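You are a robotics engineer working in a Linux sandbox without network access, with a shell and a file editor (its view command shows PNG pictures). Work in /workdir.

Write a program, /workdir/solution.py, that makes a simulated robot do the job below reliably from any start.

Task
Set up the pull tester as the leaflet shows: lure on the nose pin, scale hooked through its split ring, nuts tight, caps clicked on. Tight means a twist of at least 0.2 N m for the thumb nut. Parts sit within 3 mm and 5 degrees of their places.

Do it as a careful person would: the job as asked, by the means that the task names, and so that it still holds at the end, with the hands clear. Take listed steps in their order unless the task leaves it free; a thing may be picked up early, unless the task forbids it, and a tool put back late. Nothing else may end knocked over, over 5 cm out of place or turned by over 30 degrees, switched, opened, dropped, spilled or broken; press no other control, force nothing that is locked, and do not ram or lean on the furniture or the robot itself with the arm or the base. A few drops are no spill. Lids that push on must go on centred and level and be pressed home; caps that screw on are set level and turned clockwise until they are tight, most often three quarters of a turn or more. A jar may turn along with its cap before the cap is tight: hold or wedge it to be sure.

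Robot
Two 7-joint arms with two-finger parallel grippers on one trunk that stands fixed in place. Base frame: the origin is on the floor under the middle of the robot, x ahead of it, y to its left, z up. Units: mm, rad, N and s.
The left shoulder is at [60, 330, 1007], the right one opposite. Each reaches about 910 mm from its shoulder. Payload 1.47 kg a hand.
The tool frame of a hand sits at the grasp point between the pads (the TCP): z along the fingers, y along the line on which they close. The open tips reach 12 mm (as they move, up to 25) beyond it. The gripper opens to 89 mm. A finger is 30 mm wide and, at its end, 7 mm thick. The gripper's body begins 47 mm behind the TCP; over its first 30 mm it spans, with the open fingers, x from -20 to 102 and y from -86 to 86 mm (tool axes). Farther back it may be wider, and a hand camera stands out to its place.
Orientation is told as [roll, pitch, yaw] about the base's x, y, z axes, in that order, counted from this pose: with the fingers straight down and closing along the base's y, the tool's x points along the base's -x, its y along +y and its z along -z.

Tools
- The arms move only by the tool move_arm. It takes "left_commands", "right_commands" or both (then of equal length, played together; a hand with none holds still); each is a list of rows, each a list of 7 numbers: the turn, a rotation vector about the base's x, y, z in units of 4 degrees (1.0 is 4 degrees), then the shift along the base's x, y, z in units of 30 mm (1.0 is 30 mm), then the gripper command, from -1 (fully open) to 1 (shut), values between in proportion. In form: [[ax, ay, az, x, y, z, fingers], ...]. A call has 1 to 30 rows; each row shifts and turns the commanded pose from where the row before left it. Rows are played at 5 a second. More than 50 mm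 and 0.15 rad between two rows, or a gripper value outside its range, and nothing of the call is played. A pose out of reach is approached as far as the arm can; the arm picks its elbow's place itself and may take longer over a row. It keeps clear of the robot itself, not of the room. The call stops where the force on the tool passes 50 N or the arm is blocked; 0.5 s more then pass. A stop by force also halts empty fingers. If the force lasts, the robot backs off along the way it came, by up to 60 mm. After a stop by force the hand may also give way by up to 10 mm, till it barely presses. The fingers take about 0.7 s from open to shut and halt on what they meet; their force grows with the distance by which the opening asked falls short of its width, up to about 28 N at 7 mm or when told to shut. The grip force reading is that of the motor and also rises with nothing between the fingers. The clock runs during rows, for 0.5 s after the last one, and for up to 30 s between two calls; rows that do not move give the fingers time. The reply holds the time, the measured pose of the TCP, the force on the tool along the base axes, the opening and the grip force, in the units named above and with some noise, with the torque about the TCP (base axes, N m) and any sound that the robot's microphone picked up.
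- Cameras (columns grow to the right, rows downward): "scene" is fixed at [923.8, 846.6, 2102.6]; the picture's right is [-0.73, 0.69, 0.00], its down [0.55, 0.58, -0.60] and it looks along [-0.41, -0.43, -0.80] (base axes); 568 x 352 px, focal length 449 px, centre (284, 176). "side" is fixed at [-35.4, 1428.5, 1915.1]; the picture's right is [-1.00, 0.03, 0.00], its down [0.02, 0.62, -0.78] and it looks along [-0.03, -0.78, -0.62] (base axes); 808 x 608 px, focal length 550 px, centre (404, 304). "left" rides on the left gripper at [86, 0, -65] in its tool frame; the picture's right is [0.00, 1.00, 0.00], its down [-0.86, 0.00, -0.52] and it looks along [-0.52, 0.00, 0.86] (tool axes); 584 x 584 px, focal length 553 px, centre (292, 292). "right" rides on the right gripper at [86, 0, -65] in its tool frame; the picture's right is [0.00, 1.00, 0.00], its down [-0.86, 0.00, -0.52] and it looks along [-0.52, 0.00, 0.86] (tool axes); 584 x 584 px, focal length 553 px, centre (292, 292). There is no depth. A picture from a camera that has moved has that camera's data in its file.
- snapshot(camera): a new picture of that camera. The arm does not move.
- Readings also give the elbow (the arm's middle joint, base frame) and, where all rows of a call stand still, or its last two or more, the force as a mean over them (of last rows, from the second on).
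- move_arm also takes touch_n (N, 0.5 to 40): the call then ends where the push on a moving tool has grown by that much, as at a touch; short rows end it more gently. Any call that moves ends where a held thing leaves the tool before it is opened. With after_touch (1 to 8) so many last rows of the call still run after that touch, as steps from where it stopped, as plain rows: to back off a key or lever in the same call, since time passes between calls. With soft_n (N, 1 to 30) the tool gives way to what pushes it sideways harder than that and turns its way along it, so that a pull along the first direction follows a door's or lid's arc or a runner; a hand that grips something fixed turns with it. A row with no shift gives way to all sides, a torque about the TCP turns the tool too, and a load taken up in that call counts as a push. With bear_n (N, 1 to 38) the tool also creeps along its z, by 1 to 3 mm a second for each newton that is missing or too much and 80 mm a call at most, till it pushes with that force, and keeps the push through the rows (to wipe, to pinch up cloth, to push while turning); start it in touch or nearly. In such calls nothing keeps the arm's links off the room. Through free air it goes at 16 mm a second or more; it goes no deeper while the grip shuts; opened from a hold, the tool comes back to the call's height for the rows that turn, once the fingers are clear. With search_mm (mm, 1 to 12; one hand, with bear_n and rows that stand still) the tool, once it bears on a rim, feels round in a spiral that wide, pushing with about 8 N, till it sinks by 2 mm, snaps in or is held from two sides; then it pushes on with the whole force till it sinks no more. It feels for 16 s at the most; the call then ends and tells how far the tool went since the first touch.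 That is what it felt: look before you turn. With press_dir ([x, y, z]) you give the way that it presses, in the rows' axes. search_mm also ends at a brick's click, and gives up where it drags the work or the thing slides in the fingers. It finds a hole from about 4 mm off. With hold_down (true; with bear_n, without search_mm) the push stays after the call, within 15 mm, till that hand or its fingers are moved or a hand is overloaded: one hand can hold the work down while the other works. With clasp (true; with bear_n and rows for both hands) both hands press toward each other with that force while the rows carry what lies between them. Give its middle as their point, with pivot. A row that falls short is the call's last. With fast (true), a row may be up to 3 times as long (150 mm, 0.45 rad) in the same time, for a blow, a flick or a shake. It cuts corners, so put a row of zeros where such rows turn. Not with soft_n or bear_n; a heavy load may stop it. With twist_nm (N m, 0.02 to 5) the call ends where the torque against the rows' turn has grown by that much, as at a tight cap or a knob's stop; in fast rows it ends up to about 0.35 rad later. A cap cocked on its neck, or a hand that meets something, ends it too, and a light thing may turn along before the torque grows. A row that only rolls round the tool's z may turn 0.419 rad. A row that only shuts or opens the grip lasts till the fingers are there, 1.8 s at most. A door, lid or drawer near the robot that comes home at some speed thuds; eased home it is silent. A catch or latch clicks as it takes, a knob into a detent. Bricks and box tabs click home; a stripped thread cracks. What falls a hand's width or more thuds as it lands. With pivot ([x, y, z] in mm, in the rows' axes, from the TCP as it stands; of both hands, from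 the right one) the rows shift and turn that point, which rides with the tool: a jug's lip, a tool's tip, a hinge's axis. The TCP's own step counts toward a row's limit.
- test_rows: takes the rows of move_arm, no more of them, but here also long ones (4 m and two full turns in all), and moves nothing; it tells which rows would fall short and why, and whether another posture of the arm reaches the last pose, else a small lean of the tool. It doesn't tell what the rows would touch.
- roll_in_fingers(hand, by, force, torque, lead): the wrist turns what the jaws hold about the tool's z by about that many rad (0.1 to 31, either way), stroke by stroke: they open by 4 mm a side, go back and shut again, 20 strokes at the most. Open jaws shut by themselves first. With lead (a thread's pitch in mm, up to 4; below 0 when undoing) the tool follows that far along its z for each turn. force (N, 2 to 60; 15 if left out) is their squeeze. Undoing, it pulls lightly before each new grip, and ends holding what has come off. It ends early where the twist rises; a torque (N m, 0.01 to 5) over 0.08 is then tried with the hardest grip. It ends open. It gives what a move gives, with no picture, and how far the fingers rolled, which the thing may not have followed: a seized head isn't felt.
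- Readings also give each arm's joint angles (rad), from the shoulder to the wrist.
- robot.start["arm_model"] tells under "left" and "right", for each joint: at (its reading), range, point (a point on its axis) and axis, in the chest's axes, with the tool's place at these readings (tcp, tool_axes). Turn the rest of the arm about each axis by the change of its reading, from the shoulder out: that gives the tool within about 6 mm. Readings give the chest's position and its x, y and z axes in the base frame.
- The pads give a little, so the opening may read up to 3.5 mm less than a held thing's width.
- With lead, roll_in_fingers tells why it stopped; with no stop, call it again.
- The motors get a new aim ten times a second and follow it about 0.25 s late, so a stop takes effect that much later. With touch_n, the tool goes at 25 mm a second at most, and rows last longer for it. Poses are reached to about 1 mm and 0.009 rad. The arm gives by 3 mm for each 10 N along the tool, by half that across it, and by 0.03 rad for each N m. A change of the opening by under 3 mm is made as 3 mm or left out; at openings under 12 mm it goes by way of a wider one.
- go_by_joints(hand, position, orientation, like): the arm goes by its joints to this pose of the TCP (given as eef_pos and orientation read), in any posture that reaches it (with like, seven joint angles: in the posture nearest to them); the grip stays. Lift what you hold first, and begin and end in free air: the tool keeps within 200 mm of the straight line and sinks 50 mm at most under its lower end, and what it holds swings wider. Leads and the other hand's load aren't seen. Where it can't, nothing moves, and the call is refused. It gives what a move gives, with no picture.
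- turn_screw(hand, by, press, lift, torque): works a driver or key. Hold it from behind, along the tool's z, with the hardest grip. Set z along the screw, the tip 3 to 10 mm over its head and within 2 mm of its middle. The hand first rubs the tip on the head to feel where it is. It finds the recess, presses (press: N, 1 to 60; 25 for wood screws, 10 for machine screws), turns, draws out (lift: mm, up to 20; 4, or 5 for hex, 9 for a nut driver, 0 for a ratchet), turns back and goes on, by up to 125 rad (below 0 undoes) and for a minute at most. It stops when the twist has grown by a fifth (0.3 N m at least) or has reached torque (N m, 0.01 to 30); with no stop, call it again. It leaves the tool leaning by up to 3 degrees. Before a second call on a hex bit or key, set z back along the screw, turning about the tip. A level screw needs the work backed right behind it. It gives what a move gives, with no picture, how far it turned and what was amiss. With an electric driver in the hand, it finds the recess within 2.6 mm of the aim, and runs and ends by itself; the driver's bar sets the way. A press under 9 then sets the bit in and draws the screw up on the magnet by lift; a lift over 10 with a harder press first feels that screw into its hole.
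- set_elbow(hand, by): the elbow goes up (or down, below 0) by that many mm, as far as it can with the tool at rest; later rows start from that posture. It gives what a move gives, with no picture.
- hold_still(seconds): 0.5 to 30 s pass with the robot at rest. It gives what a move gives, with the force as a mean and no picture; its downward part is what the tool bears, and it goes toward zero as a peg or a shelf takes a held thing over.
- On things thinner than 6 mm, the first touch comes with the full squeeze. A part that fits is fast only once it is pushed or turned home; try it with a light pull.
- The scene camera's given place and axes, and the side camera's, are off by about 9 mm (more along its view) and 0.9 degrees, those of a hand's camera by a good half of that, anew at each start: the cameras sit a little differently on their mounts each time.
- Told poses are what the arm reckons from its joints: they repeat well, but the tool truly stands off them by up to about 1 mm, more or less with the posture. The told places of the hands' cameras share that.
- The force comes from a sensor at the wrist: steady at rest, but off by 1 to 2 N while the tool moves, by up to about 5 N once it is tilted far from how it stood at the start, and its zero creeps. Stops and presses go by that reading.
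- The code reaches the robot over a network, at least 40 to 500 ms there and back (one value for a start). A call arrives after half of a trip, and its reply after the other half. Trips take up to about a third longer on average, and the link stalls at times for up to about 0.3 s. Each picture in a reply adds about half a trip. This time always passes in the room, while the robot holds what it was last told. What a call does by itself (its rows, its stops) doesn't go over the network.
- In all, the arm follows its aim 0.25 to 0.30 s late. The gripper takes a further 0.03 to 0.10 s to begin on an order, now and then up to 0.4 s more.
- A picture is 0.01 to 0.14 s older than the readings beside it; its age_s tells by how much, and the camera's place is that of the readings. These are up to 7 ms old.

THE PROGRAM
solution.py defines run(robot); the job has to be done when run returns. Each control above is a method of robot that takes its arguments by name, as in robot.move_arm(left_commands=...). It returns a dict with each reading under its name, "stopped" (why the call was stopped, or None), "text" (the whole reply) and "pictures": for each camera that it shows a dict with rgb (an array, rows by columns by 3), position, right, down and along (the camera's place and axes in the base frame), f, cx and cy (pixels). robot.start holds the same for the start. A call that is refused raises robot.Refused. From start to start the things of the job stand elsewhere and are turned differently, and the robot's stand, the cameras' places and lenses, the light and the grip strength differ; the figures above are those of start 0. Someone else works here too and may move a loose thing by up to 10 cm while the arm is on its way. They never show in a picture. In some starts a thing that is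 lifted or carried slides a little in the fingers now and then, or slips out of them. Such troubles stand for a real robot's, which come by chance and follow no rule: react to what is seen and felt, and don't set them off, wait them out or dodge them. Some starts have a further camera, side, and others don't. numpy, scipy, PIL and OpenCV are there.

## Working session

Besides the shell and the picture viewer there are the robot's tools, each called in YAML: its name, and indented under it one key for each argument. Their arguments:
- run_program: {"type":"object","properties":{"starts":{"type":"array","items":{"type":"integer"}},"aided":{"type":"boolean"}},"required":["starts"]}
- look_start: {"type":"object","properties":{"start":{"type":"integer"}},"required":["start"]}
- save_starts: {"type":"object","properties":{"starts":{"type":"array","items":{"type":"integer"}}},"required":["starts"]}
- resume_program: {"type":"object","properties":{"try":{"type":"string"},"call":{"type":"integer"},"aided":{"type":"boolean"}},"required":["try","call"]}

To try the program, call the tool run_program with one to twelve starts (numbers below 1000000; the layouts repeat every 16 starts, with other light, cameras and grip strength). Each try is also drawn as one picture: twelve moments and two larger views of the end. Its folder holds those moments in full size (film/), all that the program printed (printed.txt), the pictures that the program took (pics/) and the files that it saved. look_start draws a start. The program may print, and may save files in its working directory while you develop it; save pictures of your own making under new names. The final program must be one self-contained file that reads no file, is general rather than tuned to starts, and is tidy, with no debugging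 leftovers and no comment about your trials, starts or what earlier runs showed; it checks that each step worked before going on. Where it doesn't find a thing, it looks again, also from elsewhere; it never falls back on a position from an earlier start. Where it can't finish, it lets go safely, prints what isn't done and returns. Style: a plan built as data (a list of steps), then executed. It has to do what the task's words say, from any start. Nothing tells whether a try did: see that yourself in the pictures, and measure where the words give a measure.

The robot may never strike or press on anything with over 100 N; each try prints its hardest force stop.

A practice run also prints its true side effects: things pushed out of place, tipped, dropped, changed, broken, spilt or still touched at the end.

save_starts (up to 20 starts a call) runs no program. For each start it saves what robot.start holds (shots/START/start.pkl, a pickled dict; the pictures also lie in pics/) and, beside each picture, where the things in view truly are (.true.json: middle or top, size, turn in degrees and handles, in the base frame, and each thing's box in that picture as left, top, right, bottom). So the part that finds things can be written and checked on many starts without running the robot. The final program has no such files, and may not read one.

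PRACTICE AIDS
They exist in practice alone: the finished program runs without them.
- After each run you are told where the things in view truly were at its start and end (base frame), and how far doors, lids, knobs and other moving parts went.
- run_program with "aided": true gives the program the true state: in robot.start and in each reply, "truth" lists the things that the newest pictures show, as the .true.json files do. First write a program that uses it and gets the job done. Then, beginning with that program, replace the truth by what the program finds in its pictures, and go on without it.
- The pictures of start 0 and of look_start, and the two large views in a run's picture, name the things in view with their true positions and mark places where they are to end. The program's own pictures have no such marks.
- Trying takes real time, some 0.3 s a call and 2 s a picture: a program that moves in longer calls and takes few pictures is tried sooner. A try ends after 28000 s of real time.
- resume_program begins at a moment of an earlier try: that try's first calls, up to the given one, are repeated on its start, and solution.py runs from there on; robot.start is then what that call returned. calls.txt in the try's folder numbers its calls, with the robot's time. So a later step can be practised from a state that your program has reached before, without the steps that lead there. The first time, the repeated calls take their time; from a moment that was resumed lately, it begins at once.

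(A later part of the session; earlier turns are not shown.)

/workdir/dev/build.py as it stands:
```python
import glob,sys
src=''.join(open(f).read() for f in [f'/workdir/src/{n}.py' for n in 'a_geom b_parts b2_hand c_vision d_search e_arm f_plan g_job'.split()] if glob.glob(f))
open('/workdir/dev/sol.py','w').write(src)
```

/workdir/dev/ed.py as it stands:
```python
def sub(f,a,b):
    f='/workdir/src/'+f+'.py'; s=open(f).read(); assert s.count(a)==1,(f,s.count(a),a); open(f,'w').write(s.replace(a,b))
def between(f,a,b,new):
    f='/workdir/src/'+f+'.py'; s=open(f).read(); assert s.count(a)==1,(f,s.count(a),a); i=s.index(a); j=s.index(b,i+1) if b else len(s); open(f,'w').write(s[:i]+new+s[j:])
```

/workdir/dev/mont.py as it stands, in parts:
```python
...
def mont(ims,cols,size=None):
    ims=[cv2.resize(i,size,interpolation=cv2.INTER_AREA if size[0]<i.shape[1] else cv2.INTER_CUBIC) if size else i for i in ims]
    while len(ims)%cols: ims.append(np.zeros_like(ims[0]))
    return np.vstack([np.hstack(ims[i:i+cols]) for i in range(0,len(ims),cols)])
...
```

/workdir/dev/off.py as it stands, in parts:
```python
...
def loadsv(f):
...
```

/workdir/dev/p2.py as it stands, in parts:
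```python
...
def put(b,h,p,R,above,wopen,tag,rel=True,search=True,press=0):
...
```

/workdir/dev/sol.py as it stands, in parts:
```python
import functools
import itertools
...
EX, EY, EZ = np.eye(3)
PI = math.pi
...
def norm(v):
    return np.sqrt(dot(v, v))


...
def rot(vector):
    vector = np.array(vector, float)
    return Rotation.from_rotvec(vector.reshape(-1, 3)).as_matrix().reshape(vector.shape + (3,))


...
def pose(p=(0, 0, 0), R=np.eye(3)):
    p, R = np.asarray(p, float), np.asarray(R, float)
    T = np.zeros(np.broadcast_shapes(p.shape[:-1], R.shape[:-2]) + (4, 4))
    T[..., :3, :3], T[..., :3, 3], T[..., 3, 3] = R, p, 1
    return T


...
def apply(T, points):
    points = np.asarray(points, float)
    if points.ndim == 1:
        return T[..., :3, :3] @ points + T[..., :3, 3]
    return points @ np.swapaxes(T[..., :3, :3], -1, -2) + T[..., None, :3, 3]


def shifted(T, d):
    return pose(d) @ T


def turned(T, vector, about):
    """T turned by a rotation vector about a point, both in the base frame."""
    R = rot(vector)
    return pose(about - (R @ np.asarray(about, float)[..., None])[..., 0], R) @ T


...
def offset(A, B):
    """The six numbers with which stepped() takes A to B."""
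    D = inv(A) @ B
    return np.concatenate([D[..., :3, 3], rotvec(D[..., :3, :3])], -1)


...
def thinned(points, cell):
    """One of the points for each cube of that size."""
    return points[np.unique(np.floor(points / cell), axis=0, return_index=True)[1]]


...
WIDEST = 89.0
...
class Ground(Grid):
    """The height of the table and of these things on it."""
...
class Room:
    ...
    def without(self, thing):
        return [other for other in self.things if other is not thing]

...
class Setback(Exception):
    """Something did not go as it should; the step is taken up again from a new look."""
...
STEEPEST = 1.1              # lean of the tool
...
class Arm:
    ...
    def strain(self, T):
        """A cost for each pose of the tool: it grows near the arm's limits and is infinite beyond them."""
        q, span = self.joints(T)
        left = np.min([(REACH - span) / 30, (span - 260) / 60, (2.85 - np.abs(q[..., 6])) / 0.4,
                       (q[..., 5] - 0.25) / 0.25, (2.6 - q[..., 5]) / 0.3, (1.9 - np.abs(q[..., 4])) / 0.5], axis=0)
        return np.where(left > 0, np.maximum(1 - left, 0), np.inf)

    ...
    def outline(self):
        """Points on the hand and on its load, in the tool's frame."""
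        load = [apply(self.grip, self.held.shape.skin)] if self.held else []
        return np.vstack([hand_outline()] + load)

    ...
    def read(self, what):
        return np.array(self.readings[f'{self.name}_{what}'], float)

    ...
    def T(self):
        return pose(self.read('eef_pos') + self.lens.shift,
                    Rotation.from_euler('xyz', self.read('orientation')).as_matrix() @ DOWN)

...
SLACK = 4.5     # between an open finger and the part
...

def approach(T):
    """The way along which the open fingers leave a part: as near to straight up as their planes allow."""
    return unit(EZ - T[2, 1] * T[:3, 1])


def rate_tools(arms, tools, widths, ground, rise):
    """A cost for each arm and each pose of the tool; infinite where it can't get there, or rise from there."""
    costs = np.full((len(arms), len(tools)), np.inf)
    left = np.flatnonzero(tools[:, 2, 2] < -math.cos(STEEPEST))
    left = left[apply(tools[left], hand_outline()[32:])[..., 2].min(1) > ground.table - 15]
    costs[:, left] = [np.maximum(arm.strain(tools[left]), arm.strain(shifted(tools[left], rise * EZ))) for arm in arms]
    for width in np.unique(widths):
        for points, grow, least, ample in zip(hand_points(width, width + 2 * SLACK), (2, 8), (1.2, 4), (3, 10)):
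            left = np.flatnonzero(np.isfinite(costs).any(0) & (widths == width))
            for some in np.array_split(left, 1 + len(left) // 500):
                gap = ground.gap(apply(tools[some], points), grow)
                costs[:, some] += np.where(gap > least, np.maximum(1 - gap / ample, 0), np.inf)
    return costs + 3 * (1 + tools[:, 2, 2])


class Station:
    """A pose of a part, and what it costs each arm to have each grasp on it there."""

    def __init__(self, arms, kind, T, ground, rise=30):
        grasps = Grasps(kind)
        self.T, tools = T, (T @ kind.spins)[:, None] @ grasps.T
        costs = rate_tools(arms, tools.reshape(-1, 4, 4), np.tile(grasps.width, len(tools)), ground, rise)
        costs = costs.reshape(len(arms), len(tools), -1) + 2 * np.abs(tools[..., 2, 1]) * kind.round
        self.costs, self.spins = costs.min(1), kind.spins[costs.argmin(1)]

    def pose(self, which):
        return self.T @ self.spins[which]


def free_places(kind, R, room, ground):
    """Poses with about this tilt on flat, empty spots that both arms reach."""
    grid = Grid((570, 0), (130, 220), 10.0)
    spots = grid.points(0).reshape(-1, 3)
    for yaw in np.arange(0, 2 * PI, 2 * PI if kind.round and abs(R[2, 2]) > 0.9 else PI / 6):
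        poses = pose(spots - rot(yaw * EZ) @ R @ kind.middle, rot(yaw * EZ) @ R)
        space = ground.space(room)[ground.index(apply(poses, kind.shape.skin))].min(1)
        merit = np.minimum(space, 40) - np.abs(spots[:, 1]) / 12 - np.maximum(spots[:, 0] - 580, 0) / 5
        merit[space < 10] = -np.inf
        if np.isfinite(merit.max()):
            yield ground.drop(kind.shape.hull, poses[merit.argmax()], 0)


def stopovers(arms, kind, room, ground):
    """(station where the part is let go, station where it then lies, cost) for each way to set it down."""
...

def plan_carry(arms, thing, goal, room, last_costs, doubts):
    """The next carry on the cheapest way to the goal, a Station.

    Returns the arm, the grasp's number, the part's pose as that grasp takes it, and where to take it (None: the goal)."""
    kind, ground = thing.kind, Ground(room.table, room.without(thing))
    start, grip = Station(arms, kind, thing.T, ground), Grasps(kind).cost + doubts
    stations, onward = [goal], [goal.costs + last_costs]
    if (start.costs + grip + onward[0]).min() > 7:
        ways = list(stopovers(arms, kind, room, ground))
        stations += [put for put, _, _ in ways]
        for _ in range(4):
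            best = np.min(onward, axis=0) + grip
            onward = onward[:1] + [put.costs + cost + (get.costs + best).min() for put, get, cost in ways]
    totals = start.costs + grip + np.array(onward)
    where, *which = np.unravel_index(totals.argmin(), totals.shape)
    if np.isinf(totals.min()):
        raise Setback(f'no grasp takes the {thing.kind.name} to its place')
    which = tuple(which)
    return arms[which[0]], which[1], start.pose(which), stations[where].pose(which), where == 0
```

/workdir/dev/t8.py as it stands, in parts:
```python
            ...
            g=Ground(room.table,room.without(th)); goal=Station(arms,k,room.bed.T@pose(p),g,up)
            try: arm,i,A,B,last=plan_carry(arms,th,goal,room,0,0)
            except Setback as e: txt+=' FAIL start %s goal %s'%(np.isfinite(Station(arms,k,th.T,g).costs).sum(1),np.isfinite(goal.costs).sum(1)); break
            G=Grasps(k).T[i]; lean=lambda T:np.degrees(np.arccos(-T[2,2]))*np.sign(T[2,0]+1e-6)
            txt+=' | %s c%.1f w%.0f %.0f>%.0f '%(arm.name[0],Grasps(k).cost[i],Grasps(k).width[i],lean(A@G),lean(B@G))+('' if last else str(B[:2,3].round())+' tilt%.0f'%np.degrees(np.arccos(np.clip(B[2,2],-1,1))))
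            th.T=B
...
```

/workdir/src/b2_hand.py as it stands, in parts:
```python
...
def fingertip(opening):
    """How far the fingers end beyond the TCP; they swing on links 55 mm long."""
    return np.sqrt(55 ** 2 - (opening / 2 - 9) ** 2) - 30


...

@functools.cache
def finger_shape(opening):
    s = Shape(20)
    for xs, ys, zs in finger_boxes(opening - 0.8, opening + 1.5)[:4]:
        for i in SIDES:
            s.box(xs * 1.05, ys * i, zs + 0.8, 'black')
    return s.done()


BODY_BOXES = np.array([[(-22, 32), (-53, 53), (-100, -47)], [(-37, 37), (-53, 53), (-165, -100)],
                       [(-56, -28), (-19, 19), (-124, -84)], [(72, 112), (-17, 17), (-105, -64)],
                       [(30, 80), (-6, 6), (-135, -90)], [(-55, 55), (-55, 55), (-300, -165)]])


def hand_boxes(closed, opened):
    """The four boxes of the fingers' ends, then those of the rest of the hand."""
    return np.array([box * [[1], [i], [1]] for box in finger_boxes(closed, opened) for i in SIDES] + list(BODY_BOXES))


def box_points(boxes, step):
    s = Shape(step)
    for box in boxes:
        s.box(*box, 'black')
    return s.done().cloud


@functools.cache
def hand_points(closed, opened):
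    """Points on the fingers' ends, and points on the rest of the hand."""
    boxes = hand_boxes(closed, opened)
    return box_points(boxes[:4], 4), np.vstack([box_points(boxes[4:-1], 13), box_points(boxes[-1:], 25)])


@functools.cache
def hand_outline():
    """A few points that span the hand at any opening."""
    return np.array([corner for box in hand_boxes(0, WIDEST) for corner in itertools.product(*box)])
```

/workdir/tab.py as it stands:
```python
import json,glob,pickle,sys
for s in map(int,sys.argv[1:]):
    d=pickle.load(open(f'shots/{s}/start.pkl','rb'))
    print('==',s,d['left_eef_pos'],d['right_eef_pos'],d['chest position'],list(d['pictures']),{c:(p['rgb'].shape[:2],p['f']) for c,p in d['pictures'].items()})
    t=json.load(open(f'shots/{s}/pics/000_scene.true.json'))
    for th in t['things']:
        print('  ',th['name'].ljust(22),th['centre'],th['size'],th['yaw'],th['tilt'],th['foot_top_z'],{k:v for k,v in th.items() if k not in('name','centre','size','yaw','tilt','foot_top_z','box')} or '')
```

```bash
cd /workdir/dev; python3 - <<'E'
from ed import *
f='f_plan'
between(f,"@functools.cache\nclass Grasps","def approach(",'''@functools.cache
class Grasps:
    """The ways to grip a kind of part: the tool's pose in the part's frame, the width, where the pads bear, a cost."""

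    def __init__(self, kind):
        found = [grasp for hold in kind.holds for grasp in self.around(kind, *hold)]
        self.T, self.width, self.spot, self.cost = map(np.array, zip(*found))

    @staticmethod
    def around(kind, axis, width, centre, half):
        face = np.unique(np.array(list(itertools.product(np.linspace(-1, 1, 7), repeat=3))) * half, axis=0)
        boxes = np.sort(hand_boxes(width + 1, width + 2 * SLACK), axis=-1)
        cloud = thinned(kind.shape.cloud, 5) - centre
        asides = (-10, -5, 0, 5, 10) if kind.round else (-10, 0, 10)
        for y, angle in itertools.product((axis, -axis), np.arange(36) * PI / 18):
            z = rot(angle * axis) @ np.roll(axis, 1)
            R = np.stack([np.cross(y, z), y, z], 1)
            spots, body = face @ R, cloud @ R
            for depth in (3.2, 5, 7.5, 11, 16, 24):
                tip = spots[:, 2].min() + depth
                origins = np.outer(asides, EX) + (tip - fingertip(width)) * EZ
                near = body[(np.abs(body[:, 1]) > width / 2) | (body[:, 2] < origins[0, 2] - 45), None]
                for origin in origins if tip < spots[:, 2].max() + 8 else ():
                    inset = np.minimum(15 - np.abs(spots[:, 0] - origin[0]), tip - spots[:, 2])
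                    if inset.max() > 3 and not ((near - origin > boxes[..., 0]) & (near - origin < boxes[..., 1])).all(-1).any():
                        touched = face[inset > 0] + centre
                        spot = touched.mean(0)
                        cost = 6 / inset.max() + 4 / (2 + norm(touched.std(0))) + norm(spot - kind.middle) / 60
                        yield pose(centre + R @ origin, R), width, spot, cost


''')
between(f,"def rate_tools(","def free_places(",'''def rate_tools(arms, tools, widths, ground, rise):
    """A cost for each arm and each pose of the tool; infinite where it can't get there, or rise from there."""
    costs = np.where(tools[:, 2, 2] < -math.cos(STEEPEST), 3 * (1 + tools[:, 2, 2]), np.inf)
    for width in np.unique(widths):
        ends, body = hand_points(width, width + 2 * SLACK)
        checks = ((hand_outline(width, width + 2 * SLACK), 0, 1.2, 1.2), (ends, 2, 1.2, 3), (body, 8, 4, 10))
        for points, grow, least, ample in checks:
            left = np.flatnonzero(np.isfinite(costs) & (widths == width))
            for some in np.array_split(left, 1 + len(left) * len(points) // 50000):
                gap = ground.gap(apply(tools[some], points), grow)
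                costs[some] += np.where(gap > least, np.maximum(1 - gap / ample, 0), np.inf)
    left, costs = np.isfinite(costs), np.tile(costs, (len(arms), 1))
    costs[:, left] += [np.maximum(arm.strain(tools[left]), arm.strain(shifted(tools[left], rise * EZ))) for arm in arms]
    return costs


class Station:
    """A pose of a part, and what it costs each arm to have each grasp on it there.

    With `askew`, the pads may also meet the part at so slight an angle that it rolls into line as they shut."""

    def __init__(self, arms, kind, T, ground, rise=25, askew=(0,)):
        grasps = Grasps(kind)
        spins, angles = np.repeat(kind.spins, len(askew), axis=0), np.tile(askew, len(kind.spins))
        tools = np.array([T @ spin @ turned(grasps.T, angle * grasps.T[:, :3, 0], grasps.spot) if angle
                          else T @ spin @ grasps.T for spin, angle in zip(spins, angles)])
        costs = rate_tools(arms, tools.reshape(-1, 4, 4), np.tile(grasps.width, len(tools)), ground, rise)
        costs = costs.reshape(len(arms), len(tools), -1) + 20 * np.abs(angles)[:, None]
        costs += 2 * np.abs(tools[..., 2, 1]) * kind.round
        best = costs.argmin(1)
        self.costs, self.poses = costs.min(1), T @ spins[best]
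        self.tools = np.float32(tools[best, np.arange(len(grasps.T))])


''')
between(f,"def plan_carry(",None,'''Carry = collections.namedtuple('Carry', 'arm grasp width start tool end last')


def plan_carry(arms, thing, goal, room, last_costs, doubts):
    """The next carry on the cheapest way to the goal, which is a Station; stopovers change the grasp or the arm."""
    kind, grasps, ground = thing.kind, Grasps(thing.kind), Ground(room.table, room.without(thing))
    start = Station(arms, kind, thing.T, ground)
    if start.costs.min() > 2:
        start = Station(arms, kind, thing.T, ground, askew=(0, -0.12, 0.12))
    grip, stations, onward = grasps.cost + doubts, [goal], [goal.costs + last_costs]
    if (start.costs + grip + onward[0]).min() > (start.costs + grip).min() + (onward[0] + grip).min() + 4:
        ways = list(stopovers(arms, kind, room, ground))
        stations += [put for put, _, _ in ways]
        for _ in range(4):
            best = np.min(onward, axis=0) + grip
            onward = onward[:1] + [put.costs + cost + (get.costs + best).min() for put, get, cost in ways]
    totals = start.costs + grip + np.array(onward)
    if np.isinf(totals.min()):
        raise Setback(f'no grasp takes the {kind.name} to its place')
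    where, arm, i = np.unravel_index(totals.argmin(), totals.shape)
    return Carry(arms[arm], grasps.T[i], grasps.width[i], start.poses[arm, i], start.tools[arm, i].astype(float),
                 stations[where].poses[arm, i], where == 0)
''')
sub('a_geom',"import functools","import collections\nimport functools")
sub('b2_hand','''def hand_outline():
    """A few points that span the hand at any opening."""
    return np.array([corner for box in hand_boxes(0, WIDEST) for corner in itertools.product(*box)])''','''def hand_outline(closed=WIDEST, opened=WIDEST):
    """The corners of the hand."""
    return np.array([corner for box in hand_boxes(closed, opened) for corner in itertools.product(*box)])''')
sub('e_arm',"return np.vstack([hand_outline()] + load)","return np.vstack([hand_outline(18, round(self.read('gripper_width') / 10 + 0.4) * 10)] + load)")
s=open('t8.py').read()
s=s.replace("try: arm,i,A,B,last=plan_carry(arms,th,goal,room,0,0)","try: arm,G,w,A,TT,B,last=plan_carry(arms,th,goal,room,0,0)").replace("G=Grasps(k).T[i]; ","").replace("' | %s c%.1f w%.0f %.0f>%.0f '%(arm.name[0],Grasps(k).cost[i],Grasps(k).width[i],lean(A@G),lean(B@G))","' | %s askew%.1f w%.0f %.0f>%.0f '%(arm.name[0],norm(offset(A@G,TT)[3:]),w,lean(A@G),lean(B@G))")
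open('t8.py','w').write(s)
E
python3 build.py; (timeout 500 python3 t8.py 3 > /tmp/a.txt 2>&1 & sleep 2; timeout 500 python3 t8.py 4 9 > /tmp/b.txt 2>&1; wait); cat /tmp/a.txt /tmp/b.txt | grep -v "lever  |\|cradle  |\|post  |\|guard  |"; python3 ../tab.py 4 2>/dev/null | head -8 || true; cat > v1.py <<'E'
from off import *
V,lens,tr=loadsv('/workdir/data/sv/4.pkl'); SV=[v for v in V if v.tag=='survey']
cv2.imwrite('/workdir/pics/m.png',mont([v.rgb[...,::-1] for v in SV[2:5]],3,(500,500)))
E
python3 v1.py
```

```text
[-0. -0.  0.  0. -0. -0.] [-0.23  0.03 -0.4  -0.   -0.    0.  ]
cradle 1140 0.2s 0.74; lure 1036 0.2s 0.86; bridge 5568 0.8s 0.88; thumb nut 1608 0.2s 1.17; lever 4036 1.4s 0.75; pivot cap 1608 0.3s 1.03; scale 10049 1.7s 0.73; peg cap 1608 0.2s 1.03; post 7374 1.0s 0.85; guard 2168 0.3s 0.97; 
== 3
   lure  | l askew0.0 w28 -8>-10  0.2s
   bridge  | l askew0.0 w22 -11>-20  0.7s
   thumb nut  | l askew0.0 w26 20>20  1.9s
   pivot cap  | r askew0.0 w19 20>20  1.0s
   scale  | r askew0.1 w28 20>20  0.5s
   peg cap  | r askew0.0 w19 30>30  0.8s
[-0. -0.  0.  0. -0. -0.] [-0.23  0.03 -0.4  -0.   -0.    0.  ]
cradle 1140 0.2s 0.74; lure 1036 0.2s 0.86; bridge 5568 0.8s 0.88; thumb nut 1608 0.2s 1.17; lever 4036 1.1s 0.75; pivot cap 1608 0.2s 1.03; scale 10049 1.8s 0.73; peg cap 1608 0.2s 1.03; post 7374 1.0s 0.85; guard 2168 0.3s 0.97; 
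== 4
   lure  FAIL start [0 0] goal [18  0] 0.1s
   bridge  | l askew0.0 w22 -0>0  0.5s
   thumb nut  | l askew0.0 w26 -0>0  1.4s
   pivot cap  | r askew0.0 w19 10>10  0.8s
   scale  | r askew0.1 w16 0>50 [595. 220.] tilt40 | l askew0.0 w28 -10>-10  16.1s
   peg cap  | r askew0.0 w19 -10>-10  1.1s

== 9
   lure  | l askew0.0 w28 4>-10  0.1s
   bridge  | l askew0.0 w26 -40>50 [594. 110.] tilt90 | r askew0.0 w22 -40>50  11.9s
   thumb nut  | l askew0.0 w26 20>20  1.0s
   pivot cap  | r askew0.0 w19 10>10  1.0s
   scale  | r askew0.0 w16 0>50 [ 630. -185.] tilt40 | r askew0.0 w28 10>10  9.2s
   peg cap  | r askew0.0 w19 -0>0  1.3s
```

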